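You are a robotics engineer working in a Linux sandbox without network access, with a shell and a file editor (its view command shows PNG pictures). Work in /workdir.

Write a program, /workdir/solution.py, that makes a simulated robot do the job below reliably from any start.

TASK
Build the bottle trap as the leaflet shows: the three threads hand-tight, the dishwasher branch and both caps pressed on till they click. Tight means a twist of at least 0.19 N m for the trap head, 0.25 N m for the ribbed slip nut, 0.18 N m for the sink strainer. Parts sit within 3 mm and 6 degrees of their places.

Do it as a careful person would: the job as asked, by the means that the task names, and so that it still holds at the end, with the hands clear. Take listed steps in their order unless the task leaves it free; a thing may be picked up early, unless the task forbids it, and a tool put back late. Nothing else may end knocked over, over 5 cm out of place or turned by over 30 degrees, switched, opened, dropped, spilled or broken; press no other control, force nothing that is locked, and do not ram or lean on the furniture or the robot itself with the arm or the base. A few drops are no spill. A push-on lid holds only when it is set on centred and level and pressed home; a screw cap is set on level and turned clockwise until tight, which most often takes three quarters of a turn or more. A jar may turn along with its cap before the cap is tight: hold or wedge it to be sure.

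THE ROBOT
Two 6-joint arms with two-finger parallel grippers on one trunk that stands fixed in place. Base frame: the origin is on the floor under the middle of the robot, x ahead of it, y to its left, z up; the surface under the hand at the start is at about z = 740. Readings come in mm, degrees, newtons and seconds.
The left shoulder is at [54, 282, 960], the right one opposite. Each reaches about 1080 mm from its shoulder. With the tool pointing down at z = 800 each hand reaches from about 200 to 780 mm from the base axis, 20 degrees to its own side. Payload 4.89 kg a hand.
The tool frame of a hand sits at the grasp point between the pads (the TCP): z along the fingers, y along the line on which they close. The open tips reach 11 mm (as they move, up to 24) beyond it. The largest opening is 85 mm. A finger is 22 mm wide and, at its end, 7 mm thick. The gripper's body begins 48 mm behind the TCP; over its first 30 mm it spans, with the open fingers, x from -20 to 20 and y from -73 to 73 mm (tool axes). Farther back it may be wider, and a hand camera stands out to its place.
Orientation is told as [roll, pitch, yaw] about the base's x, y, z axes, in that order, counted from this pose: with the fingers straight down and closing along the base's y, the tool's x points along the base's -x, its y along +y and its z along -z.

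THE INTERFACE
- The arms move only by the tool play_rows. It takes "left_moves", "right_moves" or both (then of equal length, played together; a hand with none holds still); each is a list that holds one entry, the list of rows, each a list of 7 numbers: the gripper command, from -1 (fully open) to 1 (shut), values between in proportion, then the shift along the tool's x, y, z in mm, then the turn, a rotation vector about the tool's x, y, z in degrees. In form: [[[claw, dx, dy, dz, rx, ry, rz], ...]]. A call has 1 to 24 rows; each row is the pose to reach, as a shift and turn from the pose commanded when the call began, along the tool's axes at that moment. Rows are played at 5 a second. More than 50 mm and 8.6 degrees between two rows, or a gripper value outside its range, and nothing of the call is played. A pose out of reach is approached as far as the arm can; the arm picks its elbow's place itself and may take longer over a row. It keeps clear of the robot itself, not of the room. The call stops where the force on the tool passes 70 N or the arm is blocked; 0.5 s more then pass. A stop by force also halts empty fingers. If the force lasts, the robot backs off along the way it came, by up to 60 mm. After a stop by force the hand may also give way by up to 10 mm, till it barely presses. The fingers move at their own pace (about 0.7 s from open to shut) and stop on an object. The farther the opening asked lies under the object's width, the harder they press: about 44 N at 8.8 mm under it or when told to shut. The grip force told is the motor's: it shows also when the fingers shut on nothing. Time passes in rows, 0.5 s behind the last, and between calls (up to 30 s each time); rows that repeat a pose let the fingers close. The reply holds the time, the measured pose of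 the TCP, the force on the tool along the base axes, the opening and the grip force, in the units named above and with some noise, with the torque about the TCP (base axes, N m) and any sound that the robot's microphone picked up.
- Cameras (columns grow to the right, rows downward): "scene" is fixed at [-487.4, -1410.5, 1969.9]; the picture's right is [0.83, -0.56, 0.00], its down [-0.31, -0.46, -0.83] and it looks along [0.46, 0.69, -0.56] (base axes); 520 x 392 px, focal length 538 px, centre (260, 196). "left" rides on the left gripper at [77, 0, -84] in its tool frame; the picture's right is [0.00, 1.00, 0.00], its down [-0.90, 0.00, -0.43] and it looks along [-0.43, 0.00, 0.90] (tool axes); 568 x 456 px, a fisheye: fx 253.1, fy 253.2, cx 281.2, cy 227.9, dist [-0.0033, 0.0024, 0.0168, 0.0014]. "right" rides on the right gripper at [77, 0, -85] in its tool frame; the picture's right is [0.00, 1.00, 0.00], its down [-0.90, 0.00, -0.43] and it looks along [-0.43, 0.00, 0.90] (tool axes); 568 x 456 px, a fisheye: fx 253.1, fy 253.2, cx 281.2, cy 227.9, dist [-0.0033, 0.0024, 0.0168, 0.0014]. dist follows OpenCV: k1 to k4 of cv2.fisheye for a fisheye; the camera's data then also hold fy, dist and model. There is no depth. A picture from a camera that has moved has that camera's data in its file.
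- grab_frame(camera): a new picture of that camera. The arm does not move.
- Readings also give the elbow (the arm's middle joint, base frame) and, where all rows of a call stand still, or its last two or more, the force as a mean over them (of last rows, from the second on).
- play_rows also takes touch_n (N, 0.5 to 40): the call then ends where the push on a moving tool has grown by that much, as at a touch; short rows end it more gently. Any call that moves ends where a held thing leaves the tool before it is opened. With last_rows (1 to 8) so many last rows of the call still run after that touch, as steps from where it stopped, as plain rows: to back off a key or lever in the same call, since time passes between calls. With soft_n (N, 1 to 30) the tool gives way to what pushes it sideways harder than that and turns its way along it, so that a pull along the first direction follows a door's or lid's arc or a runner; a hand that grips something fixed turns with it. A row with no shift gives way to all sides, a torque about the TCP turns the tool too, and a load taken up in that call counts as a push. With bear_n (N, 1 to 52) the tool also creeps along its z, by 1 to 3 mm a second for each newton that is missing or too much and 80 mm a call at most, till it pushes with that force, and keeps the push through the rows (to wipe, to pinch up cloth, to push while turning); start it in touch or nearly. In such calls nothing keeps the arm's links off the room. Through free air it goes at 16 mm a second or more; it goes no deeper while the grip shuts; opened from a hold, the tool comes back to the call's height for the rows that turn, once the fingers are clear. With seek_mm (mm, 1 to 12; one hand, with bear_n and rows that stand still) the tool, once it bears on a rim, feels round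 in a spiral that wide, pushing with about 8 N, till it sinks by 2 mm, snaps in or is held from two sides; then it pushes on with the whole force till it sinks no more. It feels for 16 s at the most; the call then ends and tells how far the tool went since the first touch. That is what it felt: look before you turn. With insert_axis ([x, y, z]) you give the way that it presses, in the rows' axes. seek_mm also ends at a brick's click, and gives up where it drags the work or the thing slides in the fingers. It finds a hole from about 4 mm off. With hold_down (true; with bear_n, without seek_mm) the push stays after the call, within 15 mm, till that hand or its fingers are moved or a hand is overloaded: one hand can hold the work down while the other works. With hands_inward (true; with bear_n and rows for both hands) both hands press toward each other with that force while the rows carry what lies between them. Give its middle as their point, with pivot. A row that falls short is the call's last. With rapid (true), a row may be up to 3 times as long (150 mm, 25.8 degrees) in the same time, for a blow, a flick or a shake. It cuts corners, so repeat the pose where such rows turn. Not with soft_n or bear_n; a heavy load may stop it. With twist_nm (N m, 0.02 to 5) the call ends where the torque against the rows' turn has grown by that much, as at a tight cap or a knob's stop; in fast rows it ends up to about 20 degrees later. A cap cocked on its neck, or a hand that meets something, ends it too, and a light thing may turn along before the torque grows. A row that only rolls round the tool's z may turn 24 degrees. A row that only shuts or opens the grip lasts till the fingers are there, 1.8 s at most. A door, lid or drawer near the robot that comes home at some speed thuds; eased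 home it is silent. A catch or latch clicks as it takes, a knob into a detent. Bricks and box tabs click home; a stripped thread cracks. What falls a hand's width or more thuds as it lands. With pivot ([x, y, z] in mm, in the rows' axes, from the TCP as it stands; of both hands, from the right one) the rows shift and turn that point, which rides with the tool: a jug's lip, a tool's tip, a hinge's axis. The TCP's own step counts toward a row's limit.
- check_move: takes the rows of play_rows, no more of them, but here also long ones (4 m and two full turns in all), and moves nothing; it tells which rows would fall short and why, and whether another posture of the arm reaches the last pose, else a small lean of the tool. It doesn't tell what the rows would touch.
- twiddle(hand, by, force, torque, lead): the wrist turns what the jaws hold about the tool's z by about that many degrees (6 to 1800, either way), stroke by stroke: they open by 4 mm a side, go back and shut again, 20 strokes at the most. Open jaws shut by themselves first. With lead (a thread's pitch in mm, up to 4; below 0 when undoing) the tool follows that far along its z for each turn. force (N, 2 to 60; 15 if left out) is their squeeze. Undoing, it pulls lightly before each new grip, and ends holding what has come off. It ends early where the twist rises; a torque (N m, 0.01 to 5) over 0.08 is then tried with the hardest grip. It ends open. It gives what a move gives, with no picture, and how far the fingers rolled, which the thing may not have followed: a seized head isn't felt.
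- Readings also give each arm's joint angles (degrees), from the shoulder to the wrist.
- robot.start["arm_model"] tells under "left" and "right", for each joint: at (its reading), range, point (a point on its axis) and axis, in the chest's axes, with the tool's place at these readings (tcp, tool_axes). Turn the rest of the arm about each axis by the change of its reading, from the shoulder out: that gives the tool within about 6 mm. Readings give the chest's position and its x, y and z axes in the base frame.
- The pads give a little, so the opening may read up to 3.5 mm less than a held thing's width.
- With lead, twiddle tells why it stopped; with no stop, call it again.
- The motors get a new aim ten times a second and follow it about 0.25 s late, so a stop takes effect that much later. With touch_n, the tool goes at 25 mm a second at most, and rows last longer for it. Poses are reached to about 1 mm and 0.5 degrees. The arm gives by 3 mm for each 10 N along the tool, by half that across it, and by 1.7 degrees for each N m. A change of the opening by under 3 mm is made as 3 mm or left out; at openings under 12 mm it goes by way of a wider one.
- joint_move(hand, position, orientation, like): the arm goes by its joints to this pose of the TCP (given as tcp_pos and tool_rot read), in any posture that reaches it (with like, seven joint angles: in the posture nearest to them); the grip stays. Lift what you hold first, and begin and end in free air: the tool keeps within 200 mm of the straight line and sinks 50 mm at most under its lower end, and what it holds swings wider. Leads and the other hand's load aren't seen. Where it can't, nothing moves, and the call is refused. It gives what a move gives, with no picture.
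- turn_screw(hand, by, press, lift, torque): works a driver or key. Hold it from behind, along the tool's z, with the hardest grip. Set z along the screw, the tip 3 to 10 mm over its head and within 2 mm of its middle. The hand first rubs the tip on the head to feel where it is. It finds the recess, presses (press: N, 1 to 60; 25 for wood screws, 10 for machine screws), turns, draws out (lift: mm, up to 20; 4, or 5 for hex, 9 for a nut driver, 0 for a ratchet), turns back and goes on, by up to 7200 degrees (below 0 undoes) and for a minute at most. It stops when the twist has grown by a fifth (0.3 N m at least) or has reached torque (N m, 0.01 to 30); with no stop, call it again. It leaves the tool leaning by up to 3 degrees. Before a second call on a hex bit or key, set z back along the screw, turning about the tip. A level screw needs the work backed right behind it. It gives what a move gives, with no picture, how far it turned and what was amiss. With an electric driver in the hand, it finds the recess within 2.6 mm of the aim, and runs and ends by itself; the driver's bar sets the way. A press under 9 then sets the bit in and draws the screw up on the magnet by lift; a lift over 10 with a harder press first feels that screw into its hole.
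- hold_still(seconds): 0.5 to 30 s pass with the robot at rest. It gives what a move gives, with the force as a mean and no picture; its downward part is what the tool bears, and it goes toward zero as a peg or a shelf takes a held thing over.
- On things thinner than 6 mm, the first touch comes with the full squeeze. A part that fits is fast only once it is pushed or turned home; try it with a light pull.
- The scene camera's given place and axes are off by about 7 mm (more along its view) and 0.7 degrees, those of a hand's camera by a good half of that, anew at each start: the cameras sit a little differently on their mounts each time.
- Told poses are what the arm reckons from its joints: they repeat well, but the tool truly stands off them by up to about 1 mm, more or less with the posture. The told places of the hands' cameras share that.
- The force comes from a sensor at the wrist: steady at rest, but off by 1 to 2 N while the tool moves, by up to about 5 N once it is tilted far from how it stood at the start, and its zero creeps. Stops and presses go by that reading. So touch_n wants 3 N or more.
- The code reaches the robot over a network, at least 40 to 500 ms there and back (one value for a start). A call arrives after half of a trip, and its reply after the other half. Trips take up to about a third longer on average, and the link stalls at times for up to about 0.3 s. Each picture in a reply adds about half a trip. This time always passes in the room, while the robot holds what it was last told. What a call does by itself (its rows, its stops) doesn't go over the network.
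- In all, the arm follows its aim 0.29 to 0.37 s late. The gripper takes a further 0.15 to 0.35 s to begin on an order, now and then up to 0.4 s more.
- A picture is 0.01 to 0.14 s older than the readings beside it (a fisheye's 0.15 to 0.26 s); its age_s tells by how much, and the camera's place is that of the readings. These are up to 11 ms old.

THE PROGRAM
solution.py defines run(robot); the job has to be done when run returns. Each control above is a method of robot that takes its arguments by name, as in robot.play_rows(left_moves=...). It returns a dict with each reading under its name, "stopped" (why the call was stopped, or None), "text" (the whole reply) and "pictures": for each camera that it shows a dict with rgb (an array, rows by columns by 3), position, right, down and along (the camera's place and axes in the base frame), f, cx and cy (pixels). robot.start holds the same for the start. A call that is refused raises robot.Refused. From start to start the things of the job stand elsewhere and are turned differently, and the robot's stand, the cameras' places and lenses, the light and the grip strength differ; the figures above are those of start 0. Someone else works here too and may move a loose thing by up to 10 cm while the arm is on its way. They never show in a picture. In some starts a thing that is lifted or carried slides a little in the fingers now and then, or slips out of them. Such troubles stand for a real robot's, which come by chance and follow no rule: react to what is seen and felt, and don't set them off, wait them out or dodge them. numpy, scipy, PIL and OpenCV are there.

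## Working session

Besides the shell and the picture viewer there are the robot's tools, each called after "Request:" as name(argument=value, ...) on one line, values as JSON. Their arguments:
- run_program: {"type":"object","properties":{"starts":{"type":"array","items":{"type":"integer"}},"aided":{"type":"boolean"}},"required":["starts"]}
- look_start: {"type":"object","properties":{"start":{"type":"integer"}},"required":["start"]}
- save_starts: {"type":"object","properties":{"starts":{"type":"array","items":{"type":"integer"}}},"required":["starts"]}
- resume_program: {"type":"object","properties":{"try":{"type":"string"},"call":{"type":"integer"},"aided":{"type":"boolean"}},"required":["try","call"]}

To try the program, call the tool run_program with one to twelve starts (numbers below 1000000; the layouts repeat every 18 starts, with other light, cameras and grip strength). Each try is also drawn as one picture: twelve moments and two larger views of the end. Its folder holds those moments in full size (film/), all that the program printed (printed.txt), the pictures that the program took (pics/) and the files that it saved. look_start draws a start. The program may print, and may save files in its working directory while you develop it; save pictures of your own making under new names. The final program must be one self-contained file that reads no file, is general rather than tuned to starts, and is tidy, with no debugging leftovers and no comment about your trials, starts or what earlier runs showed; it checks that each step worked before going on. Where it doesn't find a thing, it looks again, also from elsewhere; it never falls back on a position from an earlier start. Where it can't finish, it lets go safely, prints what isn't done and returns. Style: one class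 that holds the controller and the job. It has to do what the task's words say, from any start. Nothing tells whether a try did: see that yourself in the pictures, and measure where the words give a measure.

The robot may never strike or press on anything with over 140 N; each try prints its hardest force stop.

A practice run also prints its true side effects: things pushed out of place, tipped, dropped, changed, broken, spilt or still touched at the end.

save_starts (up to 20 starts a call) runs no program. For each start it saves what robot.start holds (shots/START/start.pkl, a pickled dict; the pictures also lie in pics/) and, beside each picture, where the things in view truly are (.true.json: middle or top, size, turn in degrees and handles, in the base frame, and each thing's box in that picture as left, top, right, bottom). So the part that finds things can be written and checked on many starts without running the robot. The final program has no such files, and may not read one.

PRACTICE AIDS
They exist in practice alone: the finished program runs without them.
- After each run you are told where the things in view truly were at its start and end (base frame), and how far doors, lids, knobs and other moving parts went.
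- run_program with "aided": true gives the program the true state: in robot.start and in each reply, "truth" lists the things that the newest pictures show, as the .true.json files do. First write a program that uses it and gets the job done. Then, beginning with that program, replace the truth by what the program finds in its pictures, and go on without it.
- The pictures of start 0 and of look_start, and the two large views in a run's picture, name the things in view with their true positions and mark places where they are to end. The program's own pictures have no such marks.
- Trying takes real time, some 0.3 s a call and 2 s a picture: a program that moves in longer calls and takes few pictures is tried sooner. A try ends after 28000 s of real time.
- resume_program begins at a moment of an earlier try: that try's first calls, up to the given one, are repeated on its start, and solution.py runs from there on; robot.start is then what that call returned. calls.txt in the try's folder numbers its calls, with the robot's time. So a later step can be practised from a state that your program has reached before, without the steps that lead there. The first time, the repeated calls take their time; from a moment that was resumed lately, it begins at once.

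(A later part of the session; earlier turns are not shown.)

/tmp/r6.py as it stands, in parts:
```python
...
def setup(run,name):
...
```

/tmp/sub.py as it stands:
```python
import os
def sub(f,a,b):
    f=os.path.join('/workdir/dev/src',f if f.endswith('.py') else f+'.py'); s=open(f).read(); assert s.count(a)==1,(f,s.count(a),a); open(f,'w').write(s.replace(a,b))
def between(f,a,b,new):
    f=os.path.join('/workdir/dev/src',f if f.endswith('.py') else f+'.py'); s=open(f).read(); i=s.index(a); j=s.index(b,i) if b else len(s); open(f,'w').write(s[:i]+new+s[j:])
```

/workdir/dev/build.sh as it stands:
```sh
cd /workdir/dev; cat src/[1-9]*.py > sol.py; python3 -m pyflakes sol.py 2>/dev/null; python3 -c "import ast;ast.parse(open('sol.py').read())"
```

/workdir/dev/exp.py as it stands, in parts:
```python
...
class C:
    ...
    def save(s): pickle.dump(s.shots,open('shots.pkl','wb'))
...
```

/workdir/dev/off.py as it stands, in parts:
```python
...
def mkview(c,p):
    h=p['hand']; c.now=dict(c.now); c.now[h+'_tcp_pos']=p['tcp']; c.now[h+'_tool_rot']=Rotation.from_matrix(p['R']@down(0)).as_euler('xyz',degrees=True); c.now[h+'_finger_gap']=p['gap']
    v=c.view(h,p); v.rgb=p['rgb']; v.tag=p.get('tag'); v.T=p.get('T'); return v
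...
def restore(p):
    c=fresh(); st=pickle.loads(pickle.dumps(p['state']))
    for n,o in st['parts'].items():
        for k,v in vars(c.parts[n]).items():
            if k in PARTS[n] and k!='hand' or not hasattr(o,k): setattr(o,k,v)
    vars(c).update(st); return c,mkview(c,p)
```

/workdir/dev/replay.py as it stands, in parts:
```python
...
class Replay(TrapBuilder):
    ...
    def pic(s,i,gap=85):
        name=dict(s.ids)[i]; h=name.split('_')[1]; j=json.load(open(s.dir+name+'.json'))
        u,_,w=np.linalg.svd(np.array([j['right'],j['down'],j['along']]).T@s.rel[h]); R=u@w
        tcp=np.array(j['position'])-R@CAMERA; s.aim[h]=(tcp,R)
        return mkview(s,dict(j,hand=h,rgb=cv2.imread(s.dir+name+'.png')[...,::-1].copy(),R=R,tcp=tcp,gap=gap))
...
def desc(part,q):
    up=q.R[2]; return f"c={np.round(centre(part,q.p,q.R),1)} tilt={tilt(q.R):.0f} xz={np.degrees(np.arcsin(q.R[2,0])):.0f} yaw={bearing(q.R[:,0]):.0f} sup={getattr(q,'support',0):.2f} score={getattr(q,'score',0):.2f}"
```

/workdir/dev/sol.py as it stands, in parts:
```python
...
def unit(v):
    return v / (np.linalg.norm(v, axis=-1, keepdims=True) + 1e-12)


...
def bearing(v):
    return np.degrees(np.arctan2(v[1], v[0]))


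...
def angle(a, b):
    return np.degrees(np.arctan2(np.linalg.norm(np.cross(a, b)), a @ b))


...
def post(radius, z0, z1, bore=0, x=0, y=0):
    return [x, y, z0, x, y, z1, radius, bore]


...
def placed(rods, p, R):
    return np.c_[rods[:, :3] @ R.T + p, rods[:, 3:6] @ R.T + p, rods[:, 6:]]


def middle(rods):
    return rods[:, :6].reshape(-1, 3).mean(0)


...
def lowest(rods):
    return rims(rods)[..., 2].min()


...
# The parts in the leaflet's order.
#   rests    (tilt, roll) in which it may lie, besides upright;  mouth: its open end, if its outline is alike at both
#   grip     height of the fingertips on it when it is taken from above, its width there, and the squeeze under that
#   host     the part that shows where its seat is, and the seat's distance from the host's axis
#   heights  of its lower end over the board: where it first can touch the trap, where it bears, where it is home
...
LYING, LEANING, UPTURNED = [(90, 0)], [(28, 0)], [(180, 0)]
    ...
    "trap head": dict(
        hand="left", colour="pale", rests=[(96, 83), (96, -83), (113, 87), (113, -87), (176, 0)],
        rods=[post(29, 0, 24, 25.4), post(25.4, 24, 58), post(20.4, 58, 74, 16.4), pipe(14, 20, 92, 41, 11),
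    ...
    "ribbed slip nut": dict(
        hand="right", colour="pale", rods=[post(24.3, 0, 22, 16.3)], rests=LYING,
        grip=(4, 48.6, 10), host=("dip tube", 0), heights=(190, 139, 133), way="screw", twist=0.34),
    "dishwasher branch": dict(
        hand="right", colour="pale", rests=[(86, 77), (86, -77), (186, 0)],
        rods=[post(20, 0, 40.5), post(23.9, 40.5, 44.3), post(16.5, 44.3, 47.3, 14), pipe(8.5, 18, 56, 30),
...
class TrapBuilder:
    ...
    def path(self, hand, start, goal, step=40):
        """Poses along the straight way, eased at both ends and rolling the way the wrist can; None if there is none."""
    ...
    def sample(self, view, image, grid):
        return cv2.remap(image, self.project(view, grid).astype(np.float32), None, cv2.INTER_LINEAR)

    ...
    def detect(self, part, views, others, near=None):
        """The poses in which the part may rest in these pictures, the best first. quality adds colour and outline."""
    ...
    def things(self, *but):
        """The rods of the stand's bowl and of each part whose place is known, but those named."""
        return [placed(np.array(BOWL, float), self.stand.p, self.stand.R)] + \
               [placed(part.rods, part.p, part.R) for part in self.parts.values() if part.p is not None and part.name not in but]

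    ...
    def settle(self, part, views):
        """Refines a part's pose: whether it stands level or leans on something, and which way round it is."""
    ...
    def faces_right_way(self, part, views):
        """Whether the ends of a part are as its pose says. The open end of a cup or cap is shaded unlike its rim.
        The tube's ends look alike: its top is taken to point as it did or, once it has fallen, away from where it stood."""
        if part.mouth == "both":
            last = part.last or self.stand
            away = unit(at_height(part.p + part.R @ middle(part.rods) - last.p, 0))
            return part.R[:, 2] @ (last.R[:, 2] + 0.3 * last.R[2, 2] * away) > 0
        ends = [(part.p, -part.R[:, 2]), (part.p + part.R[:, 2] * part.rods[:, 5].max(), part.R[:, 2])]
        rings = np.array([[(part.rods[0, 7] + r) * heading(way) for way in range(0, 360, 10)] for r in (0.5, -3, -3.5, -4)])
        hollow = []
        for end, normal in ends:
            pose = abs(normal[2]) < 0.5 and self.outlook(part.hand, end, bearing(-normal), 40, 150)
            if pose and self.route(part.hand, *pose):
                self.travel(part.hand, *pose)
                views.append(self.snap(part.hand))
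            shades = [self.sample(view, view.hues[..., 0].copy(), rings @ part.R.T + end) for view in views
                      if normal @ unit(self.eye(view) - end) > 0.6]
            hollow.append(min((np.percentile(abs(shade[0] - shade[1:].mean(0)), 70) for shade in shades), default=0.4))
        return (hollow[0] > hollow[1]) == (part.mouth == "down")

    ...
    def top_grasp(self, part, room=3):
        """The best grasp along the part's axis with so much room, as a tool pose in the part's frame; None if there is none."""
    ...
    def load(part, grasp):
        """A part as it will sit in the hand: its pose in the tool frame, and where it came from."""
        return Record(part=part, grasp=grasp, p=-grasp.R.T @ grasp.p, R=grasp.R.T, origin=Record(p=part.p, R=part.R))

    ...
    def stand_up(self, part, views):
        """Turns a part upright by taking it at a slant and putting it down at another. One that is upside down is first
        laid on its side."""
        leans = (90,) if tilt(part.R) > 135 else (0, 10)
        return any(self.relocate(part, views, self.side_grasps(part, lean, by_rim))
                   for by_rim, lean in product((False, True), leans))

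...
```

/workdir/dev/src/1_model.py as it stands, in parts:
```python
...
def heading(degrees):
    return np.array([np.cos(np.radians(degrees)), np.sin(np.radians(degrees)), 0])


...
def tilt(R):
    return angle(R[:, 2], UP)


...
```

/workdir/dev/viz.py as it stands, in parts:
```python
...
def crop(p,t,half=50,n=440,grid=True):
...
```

```bash
cd /workdir; export OMP_NUM_THREADS=1; cat > /tmp/r11.py <<'EOF'
import sys; sys.path.insert(0,'/tmp')
from r6 import *
c,b=setup('049_start318','trap head'); b.hand='left'
b.rests=b.rests+[(23,0)]
for ids,near in (((208,211),[649,334,785.]),((215,218,237,240),None)):
    views=[c.pic(i) for i in ids]
    found=c.detect(b,views,c.things(b.name),near=None if near is None else np.array(near))
    for q in found[:3]: print(ids,desc(b,q))
    b.p,b.R=found[0].p,found[0].R; c.settle(b,views); print('  ->',desc(b,b), lowest(placed(b.rods,b.p,b.R)))
    g=c.top_grasp(b); print(g and (g.p,g.room,g.merit, bearing(g.R[:,0])))
EOF
python /tmp/r11.py & 
python - <<'EOF'
from PIL import Image
import glob
ims=[]
for i in (397,400,416,419,422,425,498,501,428,438):
    p=glob.glob(f'/workdir/runs/049_start321/pics/{i:03d}_*.png')[0]
    ims.append(Image.open(p).convert('RGB').crop((211,158,351,298) if i not in (428,438) else (181,150,381,350)).resize((336,336),Image.LANCZOS))
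W=Image.new('RGB',(336*5,336*2))
for k,im in enumerate(ims): W.paste(im,(336*(k%5),336*(k//5)))
W.save('/tmp/v.png')
EOF
wait; cat dev/src/8_mount.py
```

```text
(208, 211) c=[649.1 334.2 786.5] tilt=22 xz=-22 yaw=7 sup=0.73 score=0.60
(208, 211) c=[648.9 333.5 789.1] tilt=175 xz=-5 yaw=9 sup=0.37 score=0.49
(208, 211) c=[647.2 332.8 791.1] tilt=174 xz=-6 yaw=9 sup=0.35 score=0.49
  -> c=[649.  334.2 785.9] tilt=22 xz=-22 yaw=7 sup=0.00 score=0.00 752.7173364753266
(array([ 0.        ,  0.        , 82.73601094]), 20, np.float64(25.6), np.float64(180.0))
(215, 218, 237, 240) c=[647.8 334.2 785.9] tilt=23 xz=-23 yaw=7 sup=0.83 score=0.73
(215, 218, 237, 240) c=[646.9 333.8 787.2] tilt=175 xz=-5 yaw=9 sup=0.47 score=0.56
(215, 218, 237, 240) c=[646.9 333.8 787.3] tilt=175 xz=-5 yaw=9 sup=0.47 score=0.56
  -> c=[647.8 334.4 785.4] tilt=23 xz=-23 yaw=7 sup=0.00 score=0.00 752.2693261498907
(array([ 0.        ,  0.        , 82.73601094]), 20, np.float64(25.6), np.float64(180.0))
    # ---------------------------------------------------------------- putting a part on

    def host(self, part):
        return self.parts.get(part.host[0], self.stand)

    def seat(self, part):
        """A part's pose when it is home: over its host as that was measured, or as it will stand."""
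        host = self.host(part)
        p, R = (host.p, host.R) if host is self.stand or host.done else self.seat(host)
        p = p + R @ [part.host[1], 0, BOARD + part.heights[0] - p[2]]
        return at_height(p, BOARD + part.heights[2]), self.stand.R @ turn(UP, part.aim or 0)

    def mount_poses(self, hand, part, load):
        """Tool poses, beside and above the seat, from which to put on a part that is held so: the best first."""
        seat, upright = self.seat(part)
        options = []
        for yaw in range(0, 360, 15) if part.aim is None else [0]:
            R = turn(UP, yaw) @ upright @ load.R.T
            home, points = seat - R @ load.p, hand_points(part.grip[1] + 10) @ R.T
            above = home + (part.heights[0] - part.heights[2] + 16) * UP
            beside = above - 40 * unit(at_height(R[:, 0], 0))
            if self.reachable(hand, (home, R), (above + 4 * UP, R), (beside + 10 * UP, R)):
                room = self.clearance((points + home)[points[:, 2] > points[:, 2].min() + 15], part.name)
                roll = self.joints(hand, home, R)[5] * -SIDES[hand]
                options.append((min(room, 10) - abs(roll + 100 * (part.way == "screw")) / 60, beside, R))
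        return [option[1:] for option in sorted(options, key=lambda option: -option[0])]

    def hover(self, part):
        hand = part.hand
        for p, R in self.mount_poses(hand, part, self.held[hand]):
            while self.clearance(self.body(hand) @ R.T + p) < 9:
                p = p + 3 * UP
            if self.route(hand, p, R):
                return self.travel(hand, p, R)
        raise RuntimeError("its seat is out of reach")

    def in_hand(self, part, view):
        """The held part's pose in a picture: as it was taken, unless it fits clearly better sunk, tilted or turned."""
        held, tall = self.held[part.hand], part.rods[0, 5] > 100
        p, R, give = view.R @ held.p, view.R @ held.R, 2 if tall else 0.01
        pose = self.fit(part, view.tcp + p, R, [view], [5, 1.5, 0.05, give, give, 2], shift=7, axes=view.R)
        if tall:
            sunk = max((self.fit(part, view.tcp + p - sag * UP, R, [view], [1, 1, 1, 1, 1, 2], shift=2, axes=view.R)
                        for sag in range(6, 27, 2)), key=lambda pose: pose.support)
            if sunk.support > pose.support + 0.06:
                return sunk
        turns, spread = [np.eye(3)], [5, 1.5, 0.5, 1, 8, 2]
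        if part.aim is not None:
            turns = [turn(view.R[:, 1], lean) @ turn(UP, yaw) for lean in range(-4, 5, 2) for yaw in range(-15, 16, 3)]
            spread = [5, 1.5, 2, 1, 8, 4]
        slid = max((self.fit(part, view.tcp + Q @ p, Q @ R, [view], spread, shift=7, axes=view.R) for Q in turns),
                   key=lambda pose: pose.support)
        differs = angle(slid.R[:, 2], R[:, 2]) > 3 or abs(wrap(bearing(slid.R[:, 0]) - bearing(pose.R[:, 0]))) > 1.2
        return slid if differs and slid.support > pose.support + 0.08 else pose

    def line_up(self, part):
        """Measures the held part and its seat in one picture, which cancels the camera's own error. Returns the seat."""
        held, host, view = self.held[part.hand], self.host(part), self.snap(part.hand)
        pose = self.in_hand(part, view)
        if pose.support < 0.3 or part.ring and self.tint(part, pose, [view], ()) < -0.35:
            raise RuntimeError("it does not show in the hand as it was taken")
        held.p, held.R = (pose.p - view.tcp) @ view.R, view.R.T @ pose.R
        off_centre = apart(held.p + held.R[:, 2] * part.grip[0], 0 * UP)
        if angle(held.R[:, 2], -UP) > 3 or off_centre > (2.6 if part.way == "screw" else 5):
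            raise RuntimeError("it has slid in the fingers")
        others = self.things(host.name)[host is self.stand:] + [placed(part.rods, pose.p, pose.R)]
        for shift in (2, 8):
            pose = self.fit(host, host.p, host.R, [view], [shift, shift, 0.05, 0.01, 0.01, 1], others, shift=shift)
            if pose.support > 0.5 - shift / 50:
                host.p, host.R = pose.p, pose.R
                return self.seat(part)[0]
        raise RuntimeError("its seat is not to be seen")

    def base_height(self, hand):
        """Of the held part's lower end over the board."""
        p, R = self.pose(hand)
        return (p + R @ self.held[hand].p)[2] - BOARD

    def lower(self, part, seat):
        """Lowers the part on to its seat by touch. Where it catches on a rim, it lifts it and tries a little aside."""
        hand, held = part.hand, self.held[part.hand]
        entry, bears, home = part.heights
        R = self.seat(part)[1] @ held.R.T if part.aim is not None else \
            swing(self.aim[hand][1] @ held.R[:, 2], UP) @ self.aim[hand][1]
        last = home + 1.3 + max(0, tip(part.grip[1]) - held.p[2]) if part.way == "soft" else bears - 4
        heights = np.r_[np.arange(entry + 4, entry - 5, -2), np.arange(entry - 8, bears + 6, -5), np.arange(bears + 5, last, -2)]
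        heights = np.r_[np.unique(heights[heights > last])[::-1], last, last]
        origin = at_height(seat, BOARD) - R @ held.p
        self.go(hand, origin + max(entry + 16, self.base_height(hand)) * UP, R, step=15)
        part.on = True
        for nudge in NUDGES:
            self.go(hand, origin + nudge + (entry + 7) * UP, R, step=5)
            touched = self.follow(hand, [(origin + nudge + z * UP, R) for z in heights], touch_n=3.5 + 1.5 * nudge.any())
            if not touched or self.base_height(hand) < bears + (max(8, 0.3 * (entry - bears)) if part.way == "set" else 3.5):
                return
            self.go(hand, at_height(self.aim[hand][0], origin[2] + entry + 7), step=10)
        raise RuntimeError("it does not go on to its seat")

    def lift_off(self, part):
        """Lifts the held part clear of the trap. If it sticks there, the hand lets go instead."""
        hand = part.hand
        rise = part.heights[0] + 18 - self.base_height(hand)
        if rise > 0 and self.shift(hand, rise * UP, step=4, touch_n=6):
            self.shift(hand, 0.3 * self.force(hand)[2] * UP)
            self.let_go(hand)
            raise RuntimeError("it sticks on the trap")
        part.on = part.threaded = False

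    def push_home(self, hand, limit, depth):
        """Pushes down step by step till something clicks, the force reaches the limit or the hand has sunk by depth."""
        floor = self.pose(hand)[0][2] - depth
        for _ in range(16):
            if "snap" in self.sounds or self.force(hand)[2] > limit or self.pose(hand)[0][2] < floor:
                break
            self.shift(hand, -2 * UP)
        self.shift(hand, 0.3 * max(0, self.force(hand)[2]) * UP)

    def tamp(self, part, gap, yaw, limit=0):
        """Presses on the top of a part with the fingertips, this far apart: lightly, or up to a limit."""
        hand, top = part.hand, self.seat(part)[0] + (part.rods[:3, 5].max() + tip(gap)) * UP
        self.gap[hand] = gap
        self.travel(hand, top + 25 * UP, down(yaw))
        self.go(hand, top + 8 * UP, step=5, touch_n=5) or self.go(hand, top - 6 * UP, step=1.5, touch_n=4)
        if limit and self.pose(hand)[0][2] < top[2] + 4:
            self.push_home(hand, limit, 6)
            part.pressed += 1
            self.gap[hand] = gap + 6
        self.go(hand, top + 25 * UP, step=10)

    def press(self, part):
        """Presses a cap or the branch home from above."""
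        yaw = bearing(-self.mount_poses(part.hand, part, self.load(part, self.axial_grasp(part)))[0][1][:, 0])
        self.tamp(part, 0 if part.aim is None else 37, yaw, 45)

    def brace(self, hand):
        """Holds the branch against turning, from the side."""
        branch, (point, yaw, lean, opening, gap) = self.parts["dishwasher branch"], BRACES[hand]
        R = down(bearing(branch.R[:, 0]) + yaw, lean)
        p = branch.p + branch.R @ point - 10 * R[:, 2]
        self.gap[hand] = opening
        self.travel(hand, p - 120 * R[:, 2] + 30 * UP, R)
        self.go(hand, p - 50 * R[:, 2], step=20)
        if self.go(hand, p, step=5, touch_n=5):
            raise RuntimeError("the holding hand met something")
        self.grip(hand, gap)

    def regrip(self, part, p, roll):
        """Takes a new hold of a threaded part, with the tool at p and the wrist turned to this roll."""
        hand, width, R = part.hand, part.grip[1], self.aim[part.hand][1]
        self.grip(hand, width + 12)
        self.go(hand, p, swing(R[:, 2], -UP) @ R)
        self.roll(hand, roll - self.wrist_roll(hand), 24)
        self.go(hand, p)
        self.grip(hand, width - 10)

    def unscrew(self, part):
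        start = self.pose(part.hand)[0]
        for stroke in range(4):
            self.regrip(part, start + 1.7 * stroke * UP, ROLL_LIMIT)
            self.roll(part.hand, -2 * ROLL_LIMIT, 8, bear_n=3)
        self.regrip(part, start + 6 * UP, 0)

    def screw(self, part):
        """Turns the part clockwise, stroke by stroke, till it seats, then slowly to the twist that makes it tight."""
        hand, helper = part.hand, part.name == "sink strainer" and OTHER[part.hand]
        start, turned = self.pose(hand)[0], 0
        travel = self.base_height(hand) - part.heights[2]

        def regrip(roll):
            self.regrip(part, start - min(turned / 180, travel) * UP, roll)

        def stroke(degrees, rate, push, twist):
            before = self.wrist_roll(hand)
            self.stay(hand, bear_n=push)
            stopped = self.roll(hand, min(degrees, ROLL_LIMIT - before), rate, bear_n=push, twist_nm=twist)
            return self.wrist_roll(hand) - before, bool(stopped and "torque" in stopped)

        if helper:
            self.brace(helper)
        part.threaded = True
        while not part.fast and turned < 1500:
            if self.wrist_roll(hand) > ROLL_LIMIT - 30:
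                regrip(-ROLL_LIMIT)
            more, stiff = stroke(990 - turned, 8, 8, 0.15) if turned < 960 else stroke(90, 3, 10, 0.1)
            turned += max(more, 5)
            if stiff:
                regrip(min(self.wrist_roll(hand) - 1, 90))
                more, part.fast = stroke(36, 1, 13, part.twist)
                turned += max(more, 5)
        self.let_go(hand)
        if helper:
            self.let_go(helper, back=120)
            self.park(helper)

    def put_on(self, part):
        hand = part.hand
        self.hover(part)
        self.lower(part, self.line_up(part))
        if part.way == "screw":
            return self.screw(part)
        if part.way == "press":
            self.push_home(hand, 30, 4)
        self.let_go(hand, back=max(30, round(max(part.heights[0] - part.heights[2] + 20, part.rods[0, 5] + 10) - part.grip[0])))
        if part.way == "press" and "snap" not in self.sounds:
            self.press(part)
        if part.name == "strainer gasket":
            for way in (0, 70):
                self.tamp(part, 36, bearing(self.host(part).R[:, 0]) - way)
```

View /tmp/v.png

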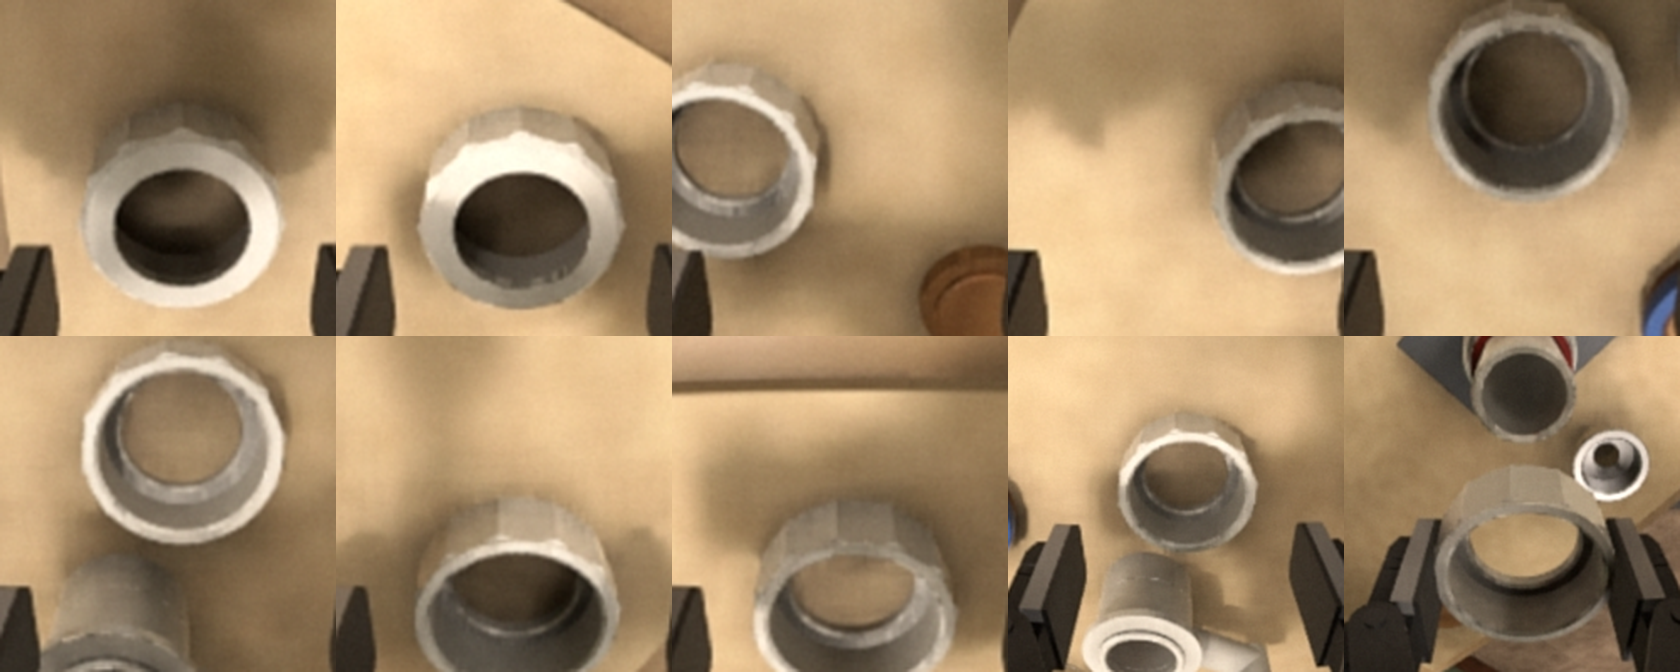

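```bash
cd /workdir; export OMP_NUM_THREADS=1; cat > /tmp/r12.py <<'EOF'
import sys; sys.path.insert(0,'/tmp')
from r6 import *
name='ribbed slip nut'
def hol(c,b,views,radii):
    end=b.p+b.R[:,2]*22
    rings=np.array([[r*heading(w) for w in range(0,360,10)] for r in radii])
    out=[]
    for v in views:
        s=c.sample(v,v.hues[...,0].copy(),rings@b.R.T+end); out.append(round(float(np.percentile(abs(s[0]-s[1:].mean(0)),70)),2))
    return out
def show(c,b,views):
    return ' '.join(str(hol(c,b,views,r)) for r in ((22,19,18.5,18),(21.5,19,18.5,18)))
if sys.argv[1]=='a':
  c,b=setup('049_start321',name)
  for ids,near in (((397,400),[435,-170,763.]),((422,425),[435,-189,763.]),((416,419),[435,-189,763.]),((498,501),[435,-189,763.])):
    views=[c.pic(i) for i in ids]
    found=c.detect(b,views,c.things(b.name),near=np.array(near))
    q=found[0]; b.p,b.R=q.p,q.R; c.settle(b,views); print(ids,desc(b,q),'->',desc(b,b),show(c,b,views))
else:
  G=pickle.load(open('/tmp/groups.pkl','rb')); t0=time.time()
  for g in G:
    g=g if isinstance(g,dict) else dict(zip(('run','name','views','take'),g))
    if g['name']!=name or time.time()-t0>70: continue
    c,v=restore(g['views'][-1]); views=[mkview(c,p) for p in g['views'][:2]]; b=c.parts[name]; T=g['views'][-1]['T'].get(name)
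    if T is None: continue
    f=c.detect(b,views,c.things(name),near=np.array(T['centre'],float))
    b.p,b.R=f[0].p,f[0].R; c.settle(b,views); print(round(tilt(b.R)),T['tilt'],show(c,b,views))
EOF
python /tmp/r12.py a > /tmp/a.txt 2>&1 & python /tmp/r12.py b; wait; cat /tmp/a.txt; grep -n "class Record" -A12 dev/src/1_model.py; grep -n "PARTS" -B2 -A6 dev/src/3_motion.py
```

```text
(397, 400) c=[ 435.5 -170.4  763.6] tilt=0 xz=-0 yaw=-2 sup=0.65 score=0.79 -> c=[ 435.6 -170.5  763.3] tilt=0 xz=-0 yaw=-2 sup=0.00 score=0.00 [0.08, 0.02] [0.06, 0.02]
(422, 425) c=[ 473.6 -174.5  764.7] tilt=0 xz=0 yaw=-1 sup=0.53 score=0.72 -> c=[ 473.8 -174.6  763.4] tilt=0 xz=0 yaw=-1 sup=0.00 score=0.00 [0.78, 0.66] [0.66, 0.59]
(416, 419) c=[ 472.9 -174.8  765.1] tilt=0 xz=0 yaw=-2 sup=0.58 score=0.68 -> c=[ 473.5 -174.9  763.5] tilt=0 xz=0 yaw=-1 sup=0.00 score=0.00 [0.78, 0.89] [0.71, 0.78]
(498, 501) c=[ 437.3 -190.9  764.2] tilt=0 xz=0 yaw=-3 sup=0.51 score=0.64 -> c=[ 437.3 -190.8  763.7] tilt=0 xz=0 yaw=-3 sup=0.00 score=0.00 [0.99, 0.84] [0.81, 0.79]
15-                                   name=name, ring=spec["rests"] is LEANING, p=None, R=None, last=None, fitter=None,
16-                                   on=False, threaded=False, fast=False, pressed=0, redone=0, mishaps=0, done=False)
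17:                      for name, spec in PARTS.items()}
18-        self.stand = Record(name="stand", colour="pale", p=None, R=np.eye(3),
19-                            rods=np.array(BOWL + [[*PLATE[i - 1], *PLATE[i], 0, 0] for i in range(4)], float))
20-
21-    # ---------------------------------------------------------------- moving
22-
23-    def arm_geometry(self, model):
```

```bash
cd /workdir; export OMP_NUM_THREADS=1; sed -n 1,20p dev/src/3_motion.py; python - <<'EOF'
import pickle,collections
G=pickle.load(open('/tmp/groups.pkl','rb'))
print(type(G[0]), collections.Counter((g['name'] if isinstance(g,dict) else g[1]) for g in G))
g=G[0]; g=g if isinstance(g,dict) else dict(zip(('run','name','views','take'),g)); print(g['views'][-1]['T'].keys())
EOF
ls runs/049_start319; ls runs/049_start319/pics | tr '\n' ' '; cat dev/src/5_room.py
```

```text
class TrapBuilder:
    """The controller of both arms and the job. A step that goes wrong raises RuntimeError and is tried again."""

    def __init__(self, robot):
        self.robot, self.now = robot, robot.start
        self.arms = {hand: self.arm_geometry(robot.start["arm_model"][hand]) for hand in SIDES}
        self.aim = {hand: self.pose(hand) for hand in SIDES}    # the poses commanded
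        self.gap = dict.fromkeys(SIDES, 85.0)                   # the openings commanded
        self.held = dict.fromkeys(SIDES)                        # the part in the hand and its pose in the tool frame
        self.mount = {hand: np.zeros(6) for hand in SIDES}      # corrections to the cameras' places and axes
        self.wood = {}                                          # the board's colour in each camera
        self.sounds = ""
        self.planned = []                                       # rods of parts that are yet to come on the trap
        self.parts = {name: Record(**{"aim": None, "mouth": None, **spec, "rods": np.array(spec["rods"], float)},
                                   name=name, ring=spec["rests"] is LEANING, p=None, R=None, last=None, fitter=None,
                                   on=False, threaded=False, fast=False, pressed=0, redone=0, mishaps=0, done=False)
                      for name, spec in PARTS.items()}
        self.stand = Record(name="stand", colour="pale", p=None, R=np.eye(3),
                            rods=np.array(BOWL + [[*PLATE[i - 1], *PLATE[i], 0, 0] for i in range(4)], float))

<class 'dict'> Counter({'vent cap': 51, 'spigot cap': 48, 'catch cup': 45, 'trap head': 37, 'dip tube': 32, 'dishwasher branch': 9, 'bowl seal': 4})
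dict_keys(['catch cup', 'bowl seal', 'vent float', 'dip tube', 'slip washer', 'strainer gasket', 'strainer insert', 'trap head', 'vent cap', 'ribbed slip nut', 'dishwasher branch', 'spigot cap', 'sink strainer', 'yellow dish towel', 'trap bowl stand', 'leaflet', 'trap parts board', 'orange t-shirt'])
calls.txt
film
film.png
pics
printed.txt
solution.py
000_left.json 000_left.png 000_right.json 000_right.png 000_scene.json 000_scene.png 007_right.json 007_right.png 013_right.json 013_right.png 018_right.json 018_right.png 022_right.json 022_right.png 025_right.json 025_right.png 029_right.json 029_right.png 033_right.json 033_right.png 038_left.json 038_left.png 044_left.json 044_left.png 049_left.json 049_left.png 053_left.json 053_left.png 057_left.json 057_left.png 060_left.json 060_left.png 064_left.json 064_left.png 070_left.json 070_left.png 074_left.json 074_left.png 077_left.json 077_left.png 089_left.json 089_left.png 099_left.json 099_left.png 103_left.json 103_left.png 106_left.json 106_left.png 111_left.json 111_left.png 115_left.json 115_left.png 151_left.json 151_left.png 161_left.json 161_left.png 164_left.json 164_left.png 168_left.json 168_left.png 172_left.json 172_left.png 176_left.json 176_left.png 185_left.json 185_left.png 197_left.json 197_left.png 200_left.json 200_left.png 204_left.json 204_left.png 212_left.json 212_left.png 270_left.json 270_left.png 274_left.json 274_left.png 277_left.json 277_left.png 289_left.json 289_left.png 292_left.json 292_left.png 295_left.json 295_left.png 298_left.json 298_left.png 302_left.json 302_left.png 305_left.json 305_left.png 308_left.json 308_left.png 316_left.json 316_left.png 326_left.json 326_left.png 329_left.json 329_left.png 333_left.json 333_left.png 338_left.json 338_left.png 341_left.json 341_left.png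 350_left.json 350_left.png 367_left.json 367_left.png 370_left.json 370_left.png 376_right.json 376_right.png 379_right.json 379_right.png 382_right.json 382_right.png 392_right.json 392_right.png 402_right.json 402_right.png 405_right.json 405_right.png 409_right.json 409_right.png 413_right.json 413_right.png 416_right.json 416_right.png 424_right.json 424_right.png 434_right.json 434_right.png 438_right.json 438_right.png 441_right.json 441_right.png 444_right.json 444_right.png 447_right.json 447_right.png 457_right.json 457_right.png 507_right.json 507_right.png 510_right.json 510_right.png 514_right.json 514_right.png 518_right.json 518_right.png 521_right.json 521_right.png 531_right.json 531_right.png 548_right.json 548_right.png 552_right.json 552_right.png 556_right.json 556_right.png 559_right.json 559_right.png 562_right.json 562_right.png 572_right.json 572_right.png 586_right.json 586_right.png 589_right.json 589_right.png 594_right.json 594_right.png 597_right.json 597_right.png 600_right.json 600_right.png 626_right.json 626_right.png 644_right.json 644_right.png 647_right.json 647_right.png 650_right.json 650_right.png 655_right.json 655_right.png 658_right.json 658_right.png 667_right.json 667_right.png 726_right.json 726_right.png 729_right.json 729_right.png 733_right.json 733_right.png 737_right.json 737_right.png 740_right.json 740_right.png 749_right.json 749_right.png 758_right.json 758_right.png 762_right.json 762_right.png     # ---------------------------------------------------------------- keeping clear

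    def level(self, points):
        """The height of the stand's plate, the board or the table under these points."""
        x, y, _ = ((points - self.stand.p) @ self.stand.R).T
        return np.where((abs(x - 55) < 255) & (abs(y) < 350), BOARD, TABLE) + 12 * ((abs(x) < 55) & (abs(y) < 70))

    def on_peg(self, part, p):
        """Whether a part at this place is a ring on one of the pegs."""
        return part.ring and distance(at_height(p, BOARD + 4)[None], self.pegs())[0] < -2

    def pegs(self):
        return placed(np.array(PEGS, float), self.stand.p, self.stand.R)

    def things(self, *but):
        """The rods of the stand's bowl and of each part whose place is known, but those named."""
        return [placed(np.array(BOWL, float), self.stand.p, self.stand.R)] + \
               [placed(part.rods, part.p, part.R) for part in self.parts.values() if part.p is not None and part.name not in but]

    def clearance(self, points, *but, floor=4):
        """From the nearest of these points to anything in the room but the parts named.
        The board and the table count as floor mm farther, since their heights are well known."""
        rods = np.vstack([*self.things(*but), *self.planned, self.pegs()])
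        x, y, z = ((points - self.stand.p) @ self.stand.R).T
        leaflet = np.maximum.reduce([0.807 * (105 - x) + 0.59 * z, abs(y) - 213, z - 267])
        plate = np.maximum.reduce([abs(x) - 55, abs(y) - 70, z - 12 + min(floor, 6)])
        board = np.maximum.reduce([abs(x - 55) - 255, abs(y) - 350, z + floor])
        return min(distance(points, rods).min(), leaflet.min(), plate.min(), board.min(), z.min() + BOARD - TABLE + floor)

    def body(self, hand, load=None):
        """Points on the hand and on what it holds, in the tool frame."""
        held, points = load or self.held[hand], hand_points(self.now[hand + "_finger_gap"])
        return np.vstack([points, skin(placed(held.part.rods, held.p, held.R))]) if held else points

    def ascent(self, hand, p, R, z):
        """The stops on the way up from a pose to a height: straight up as far as the arm reaches, then toward its foot."""
        top = at_height(p, max(p[2], z))
        if z <= p[2] or self.joints(hand, top + 3 * UP, R) is not None:
            return [(top, R)]
        bend = [at_height(p, h) for h in np.arange(p[2], z, 8) if self.joints(hand, at_height(p, h + 6), R) is not None]
        return [(bend[-1] if bend else p, R), (self.within_reach(hand, top, R), R)]

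    def route(self, hand, p, R, start=None, load=None):
        """A free way to a pose, as lists of poses: straight if it is near, else up, across and down. None if there is none.
        To plan ahead, give the pose to start from and what the hand will hold then."""
        body, start, tall = self.body(hand, load), start or self.aim[hand], self.parts["dip tube"]

        def clear(poses, margin):
            return all(self.clearance(body @ Q.T + q, load and load.part.name) > margin for q, Q in poses)

        direct = self.path(hand, start, (p, R), step=22)
        if direct and apart(p, start[0]) < 130 and clear(direct, 12):
            return [direct]
        ways = [(850, 25), (850, 8)]
        if not tall.on and (tall.p is None or min(apart(q, tall.p) for q in np.linspace(start[0], p)) < 230):
            ways.insert(0, (935, 25))       # high enough wherever the standing tube may have been moved
        for height, margin in ways:
            for lift in range(0, 200, 20):
                up, back = (self.ascent(hand, q, Q, height + lift - (body @ Q[2]).min()) for q, Q in (start, (p, R)))
                stops = list(zip([start] + up + back[::-1], up + back[::-1] + [(p, R)]))
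                legs = [self.path(hand, *ends, step=22 if ends is stops[-1] else 40) for ends in stops]
                if None in legs:
                    break
                if all(clear(self.path(hand, *ends, step=20) or leg, margin) for ends, leg in zip(stops[1:-1], legs[1:])):
                    return legs if clear(legs[-1], 3) else None
        return None

    def travel(self, hand, p, R):
        legs = self.route(hand, p, R)
        if legs is None:
            raise RuntimeError("no free way to a place")
        self.follow(hand, sum(legs, []) + [(p, R)])

    def park(self, hand):
        p = np.array([430, 430 * SIDES[hand], 1080.0])
        if apart(self.aim[hand][0], p) > 10:
            self.travel(hand, p, down(0))

    def outlook(self, hand, point, yaw, elevation, near):
        """A free pose from which the camera looks at a point along the heading yaw, from this high up and, if it can, near."""
        R = down(yaw, max(0, 55 - elevation))
        sight = heading(yaw) * np.cos(np.radians(elevation)) - UP * np.sin(np.radians(elevation))
        body = self.body(hand) @ R.T
        for reach in range(near, near + 150, 20):
            p = point - reach * sight - R @ CAMERA
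            if self.reachable(hand, (p, R)) and min(self.clearance(body + p + z * UP) for z in (0, 40, 80)) > 14:
                return p, R
        return None

    def look_at(self, hand, point, elevation=60, near=160, count=2):
        """Pictures of a point from as different sides as can be had."""
        poses = {yaw: self.outlook(hand, point, yaw, elevation, near) for yaw in range(-180, 180, 30)}
        poses, used, views = {yaw: pose for yaw, pose in poses.items() if pose}, [], []
        while poses and len(views) < count:
            present = bearing(-self.aim[hand][1][:, 0])
            yaw = min(poses, key=lambda y: poses[y][0][2] + 0.2 * abs(wrap(y - present))
                      + sum(max(0, 120 - abs(wrap(y - other))) for other in used))
            pose = poses.pop(yaw)
            if self.route(hand, *pose):
                self.travel(hand, *pose)
                used.append(yaw)
                views.append(self.snap(hand))
        if not views:
            raise RuntimeError("no place to look from")
        return views
```

```bash
cd /workdir; export OMP_NUM_THREADS=1; python - <<'EOF'
import sys; sys.path.insert(0,'/tmp')
from sub import *
sub('2_parts','''mouth: its open end, if its outline is alike at both
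''','''mouth: its open end, if its outline is alike at both
#   lip      a radius on the mouth's rim and one within the mouth, where that is wider than the bore
''')
sub('2_parts','rests=[(96, 83), (96, -83), (113, 87), (113, -87), (176, 0)]','rests=[(23, 0), (96, 83), (96, -83), (113, 87), (113, -87), (176, 0)]')
sub('2_parts','rests=[(86, 77), (86, -77), (186, 0)]','rests=[(31, 0), (86, 77), (86, -77), (186, 0)]')
sub('2_parts','rods=[post(24.3, 0, 22, 16.3)], rests=LYING,','rods=[post(24.3, 0, 22, 16.3)], rests=LYING, mouth="down", lip=(22, 18.5),')
sub('3_motion','{"aim": None, "mouth": None, **spec,','{"aim": None, "mouth": None, "lip": None, **spec,')
sub('6_find','''        rings = np.array([[(part.rods[0, 7] + r) * heading(way) for way in range(0, 360, 10)] for r in (0.5, -3, -3.5, -4)])
''','''        rim, within = part.lip or part.rods[0, 7] + np.array([0.5, -3.5])
        rings = np.array([[r * heading(way) for way in range(0, 360, 10)] for r in (rim, within - 0.5, within, within + 0.5)])
''')
sub('6_find','The open end of a cup or cap is shaded unlike its rim.','The open end of a cup, cap or nut is shaded unlike its rim.')
EOF
sh dev/build.sh; awk 'length>130' dev/sol.py
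cat > /tmp/r13.py <<'EOF'
import sys; sys.path.insert(0,'/tmp')
from r6 import *
def looks(c,p):
    out=[]
    for i,n in c.ids:
        j=json.load(open(c.dir+n+'.json')); d=p-np.array(j['position'])
        if i>70 and np.linalg.norm(d)<260 and angle(unit(d),np.array(j['along']))<9: out.append(i)
    return out
for run in sys.argv[1:]:
  for name in ('ribbed slip nut','trap head','dishwasher branch'):
    c,b=setup(run,name)
    if b.p is None: continue
    near=b.p+b.R@middle(b.rods); ids=looks(c,near)[:2]
    if len(ids)<2: print(run,name,'no looks'); continue
    views=[c.pic(i) for i in ids]; found=c.detect(b,views,c.things(b.name),near=near)
    q=found[0]; b.p,b.R=q.p,q.R; c.settle(b,views); print(run,name,ids,desc(b,q),'->',round(tilt(b.R)),[(round(tilt(f.R)),round(f.quality,2)) for f in found[:3]],flush=True)
EOF
cat > /tmp/r14.py <<'EOF'
import sys; sys.path.insert(0,'/tmp')
from r6 import *
c,b=setup('049_start321','ribbed slip nut')
for ids,near in (((397,400),[435,-170,763.]),((422,425),[473,-175,763.]),((498,501),[435,-189,763.])):
    views=[c.pic(i) for i in ids]
    found=c.detect(b,views,c.things(b.name),near=np.array(near))
    q=found[0]; b.p,b.R=q.p,q.R; c.settle(b,views); print(ids,desc(b,q),'->',desc(b,b))
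    if tilt(b.R)>40: print(c.stand_up(b,[]))
EOF
(python /tmp/r14.py; timeout 150 python /tmp/r13.py 049_start319 049_start320 049_start322) > /tmp/a.txt 2>&1 & timeout 170 python /tmp/r13.py 049_start324 049_start326 049_start329 049_start331; wait; cat /tmp/a.txt
```

```text
049_start324 ribbed slip nut [435, 439] c=[417.  -66.  763.2] tilt=0 xz=-0 yaw=-0 sup=0.71 score=0.72 -> 0 [(0, np.float64(1.42)), (90, np.float64(0.67)), (29, np.float64(0.43))]
049_start324 trap head [167, 170] c=[535.8 434.5 776.4] tilt=96 xz=-8 yaw=105 sup=0.73 score=0.82 -> 96 [(96, np.float64(1.55)), (96, np.float64(1.54)), (111, np.float64(1.0))]
049_start324 dishwasher branch [509, 513] c=[530.8 -16.1 779.3] tilt=0 xz=-0 yaw=-105 sup=0.71 score=0.76 -> 0 [(0, np.float64(1.47)), (173, np.float64(0.95)), (173, np.float64(0.92))]
049_start326 ribbed slip nut [396, 400] c=[ 448.1 -280.3  763.7] tilt=0 xz=-0 yaw=-2 sup=0.59 score=0.60 -> 0 [(0, np.float64(1.19)), (15, np.float64(0.87)), (89, np.float64(0.61))]
049_start326 trap head [153, 158] c=[643.5 231.  776. ] tilt=97 xz=-7 yaw=81 sup=0.65 score=0.80 -> 96 [(97, np.float64(1.45)), (111, np.float64(1.03)), (96, np.float64(0.74))]
049_start326 dishwasher branch [471, 476] c=[ 587.7 -196.4  779.8] tilt=0 xz=-0 yaw=-149 sup=0.71 score=0.66 -> 0 [(0, np.float64(1.38)), (4, np.float64(1.0)), (173, np.float64(0.82))]
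049_start329 ribbed slip nut [460, 465] c=[418.7  17.4 763.1] tilt=0 xz=0 yaw=-0 sup=0.71 score=0.80 -> 0 [(0, np.float64(1.51)), (90, np.float64(0.61))]
049_start329 trap head [162, 165] c=[449.6 353.  772.9] tilt=114 xz=-1 yaw=-151 sup=0.64 score=0.71 -> 114 [(114, np.float64(1.36)), (114, np.float64(1.04)), (103, np.float64(1.0))]
049_start329 dishwasher branch [535, 539] c=[ 533.8 -189.5  779.3] tilt=0 xz=-0 yaw=90 sup=0.65 score=0.59 -> 0 [(0, np.float64(1.23)), (174, np.float64(0.75)), (31, np.float64(0.71))]
049_start331 ribbed slip nut [427, 431] c=[ 568.2 -274.4  763.1] tilt=0 xz=-0 yaw=-1 sup=0.64 score=0.77 -> 0 [(0, np.float64(1.41)), (91, np.float64(0.6)), (89, np.float64(0.6))]
049_start331 trap head [155, 159] c=[644.9 198.2 789.3] tilt=0 xz=-0 yaw=-90 sup=0.73 score=0.71 -> 0 [(0, np.float64(1.44)), (22, np.float64(0.85)), (177, np.float64(0.78))]
049_start331 dishwasher branch [501, 505] c=[ 636.1 -239.2  779.6] tilt=0 xz=0 yaw=90 sup=0.66 score=0.62 -> 0 [(0, np.float64(1.28)), (174, np.float64(0.74)), (30, np.float64(0.71))]
(397, 400) c=[ 435.5 -170.4  763.6] tilt=0 xz=-0 yaw=-2 sup=0.65 score=0.79 -> c=[ 435.6 -170.5  763.3] tilt=0 xz=-0 yaw=-2 sup=0.00 score=0.00
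(422, 425) c=[ 473.6 -174.5  764.7] tilt=0 xz=0 yaw=-1 sup=0.53 score=0.72 -> c=[ 473.8 -174.6  763.4] tilt=180 xz=0 yaw=-1 sup=0.00 score=0.00
  grasp [-3.7  0.  -3. ] slant 150 48.6 9.5
  place [ 441. -199.  776.] 90 18.9
True
(498, 501) c=[ 437.3 -190.9  764.2] tilt=0 xz=0 yaw=-3 sup=0.51 score=0.64 -> c=[ 437.3 -190.8  763.7] tilt=180 xz=0 yaw=-3 sup=0.00 score=0.00
  grasp [-8.  -7.3 -2.7] slant 120 48.6 12.5
  place [ 447. -193.  776.] 90 22.8
True
049_start319 ribbed slip nut [441, 444] c=[ 533.6 -124.8  763. ] tilt=0 xz=-0 yaw=4 sup=0.62 score=0.76 -> 0 [(0, np.float64(1.38)), (90, np.float64(0.7)), (92, np.float64(0.67))]
049_start319 trap head [168, 172] c=[644.6 198.6 789.3] tilt=0 xz=-0 yaw=-90 sup=0.70 score=0.70 -> 0 [(0, np.float64(1.4)), (176, np.float64(0.8)), (25, np.float64(0.71))]
049_start319 dishwasher branch [514, 518] c=[ 627.5 -202.3  779.4] tilt=0 xz=-0 yaw=-163 sup=0.66 score=0.68 -> 0 [(0, np.float64(1.34)), (174, np.float64(0.82)), (31, np.float64(0.75))]
049_start320 ribbed slip nut [411, 415] c=[ 476.5 -235.6  763.3] tilt=0 xz=-0 yaw=-0 sup=0.68 score=0.78 -> 0 [(0, np.float64(1.46)), (90, np.float64(0.6))]
049_start320 trap head [182, 185] c=[595.5 248.  789.7] tilt=0 xz=-0 yaw=-90 sup=0.74 score=0.59 -> 0 [(0, np.float64(1.33)), (176, np.float64(0.69)), (96, np.float64(0.58))]
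049_start320 dishwasher branch [485, 489] c=[497.2 -50.2 779.6] tilt=0 xz=-0 yaw=117 sup=0.75 score=0.74 -> 0 [(0, np.float64(1.49)), (174, np.float64(0.91)), (31, np.float64(0.79))]
049_start322 ribbed slip nut [401, 406] c=[452.6  32.1 763. ] tilt=0 xz=0 yaw=-0 sup=0.63 score=0.68 -> 0 [(0, np.float64(1.31)), (1, np.float64(1.19)), (3, np.float64(1.11))]
049_start322 trap head [157, 162] c=[579.9 359.9 776.3] tilt=97 xz=-7 yaw=89 sup=0.69 score=0.79 -> 97 [(97, np.float64(1.48)), (112, np.float64(1.13)), (97, np.float64(0.82))]
049_start322 dishwasher branch [476, 481] c=[577.8 -37.2 779.1] tilt=0 xz=0 yaw=92 sup=0.73 score=0.71 -> 0 [(0, np.float64(1.43)), (174, np.float64(0.94)), (30, np.float64(0.92))]
```

```bash
cd /workdir; cp dev/sol.py dev/sol_v8.py; cp dev/sol.py solution.py; python -c "import ast;ast.parse(open('solution.py').read())"
```

```text
(no output)
```

Request:
run_program(starts=[318,321])

```text
start 318: the program ran to its end; ended at 1585 s after 767 calls; force stops 0; side effects: none; picture: runs/050_start318/film.png
truly, at the start (base frame, mm): catch cup middle [536.0, 170.0, 785.0], turned 125.0 degrees; bowl seal middle [545.0, 350.0, 763.0], turned -90.0 degrees; vent float middle [797.0, 396.0, 764.0], turned -19.0 degrees; dip tube middle [737.0, -277.0, 822.0], turned 18.0 degrees; slip washer middle [535.0, -40.0, 764.0], turned -90.0 degrees; strainer gasket middle [635.0, -200.0, 763.0], turned -90.0 degrees; strainer insert middle [735.0, -120.0, 770.0], turned -90.0 degrees; trap head middle [639.0, 296.0, 775.0], turned -4.0 degrees; vent cap middle [560.0, 416.0, 765.0], turned -128.0 degrees; ribbed slip nut middle [527.0, 63.0, 763.0], turned -92.0 degrees; dishwasher branch middle [628.0, -65.0, 779.0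], turned 11.0 degrees; spigot cap middle [608.0, -278.0, 750.0], turned 134.0 degrees; sink strainer middle [735.0, -40.0, 772.0], turned -90.0 degrees; trap bowl stand middle [685.0, 100.0, 791.0], turned -90.0 degrees; trap parts board middle [740.0, 100.0, 761.0], turned -90.0 degrees; leaflet middle [889.0, 100.0, 885.0], turned -90.0 degrees
truly, at the end (base frame, mm): catch cup middle [685.0, 100.0, 807.0], turned -128.0 degrees; dip tube middle [685.0, 99.0, 859.0], turned 117.0 degrees; slip washer middle [685.0, 99.0, 898.0], turned -94.0 degrees; strainer gasket middle [686.0, 100.0, 972.0], turned -4.0 degrees; strainer insert middle [685.0, 100.0, 996.0], turned 133.0 degrees; trap head middle [685.0, 69.0, 857.0], turned -90.0 degrees; vent cap middle [685.0, 36.0, 893.0], turned -112.0 degrees; ribbed slip nut middle [685.0, 100.0, 896.0], turned -1.0 degrees; dishwasher branch middle [685.0, 120.0, 951.0], turned -91.0 degrees; spigot cap middle [686.0, 156.0, 972.0], turned 9.0 degrees; sink strainer middle [685.0, 100.0, 979.0], turned -130.0 degrees
The trap head: it has slid in the fingers.
The ribbed slip nut: it slipped out of the fingers.
The dishwasher branch: it has slid in the fingers.
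The dishwasher branch stands 2 degrees askew.
The bottle trap is built.

start 321: the program ran to its end; ended at 1510 s after 718 calls; force stops 0; side effects: none; picture: runs/050_start321/film.png
truly, at the start (base frame, mm): catch cup middle [404.0, 102.0, 785.0], turned -177.0 degrees; bowl seal middle [445.0, 300.0, 763.0], turned -90.0 degrees; vent float middle [534.0, 211.0, 764.0], turned 99.0 degrees; dip tube middle [616.0, -349.0, 822.0], turned 70.0 degrees; slip washer middle [435.0, -90.0, 764.0], turned -90.0 degrees; strainer gasket middle [535.0, -250.0, 763.0], turned -90.0 degrees; strainer insert middle [635.0, -170.0, 770.0], turned -90.0 degrees; trap head middle [476.0, 414.0, 771.0], turned 71.0 degrees; vent cap middle [551.0, 375.0, 765.0], turned 162.0 degrees; ribbed slip nut middle [435.0, -170.0, 763.0], turned -90.0 degrees; dishwasher branch middle [535.0, -140.0, 779.0], turned -90.0 degrees; spigot cap middle [491.0, -332.0, 750.0], turned -150.0 degrees; sink strainer middle [464.0, -4.0, 772.0], turned 147.0 degrees; trap bowl stand middle [585.0, 50.0, 791.0], turned -90.0 degrees; yellow dish towel middle [770.0, -441.0, 769.0], its own corners [[883.0, -495.0, 746.0], [785.0, -449.0, 741.0], [691.0, -393.0, 741.0], [800.0, -380.0, 741.0]], 16% lying open; leaflet middle [789.0, 50.0, 885.0], turned -90.0 degrees
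truly, at the end (base frame, mm): dip tube middle [585.0, 51.0, 859.0], turned -141.0 degrees; slip washer middle [585.0, 51.0, 898.0], turned 2.0 degrees; strainer gasket middle [585.0, 50.0, 972.0], turned -96.0 degrees; strainer insert middle [585.0, 51.0, 996.0], turned 32.0 degrees; trap head middle [585.0, 19.0, 857.0], turned -90.0 degrees; vent cap middle [585.0, -13.0, 893.0], turned -78.0 degrees; ribbed slip nut middle [585.0, 51.0, 896.0], turned 9.0 degrees; dishwasher branch middle [585.0, 71.0, 951.0], turned -90.0 degrees; spigot cap middle [585.0, 107.0, 972.0], turned 157.0 degrees; sink strainer middle [585.0, 51.0, 979.0], turned -112.0 degrees
The slip washer: it has slid in the fingers.
The bottle trap is built.
```

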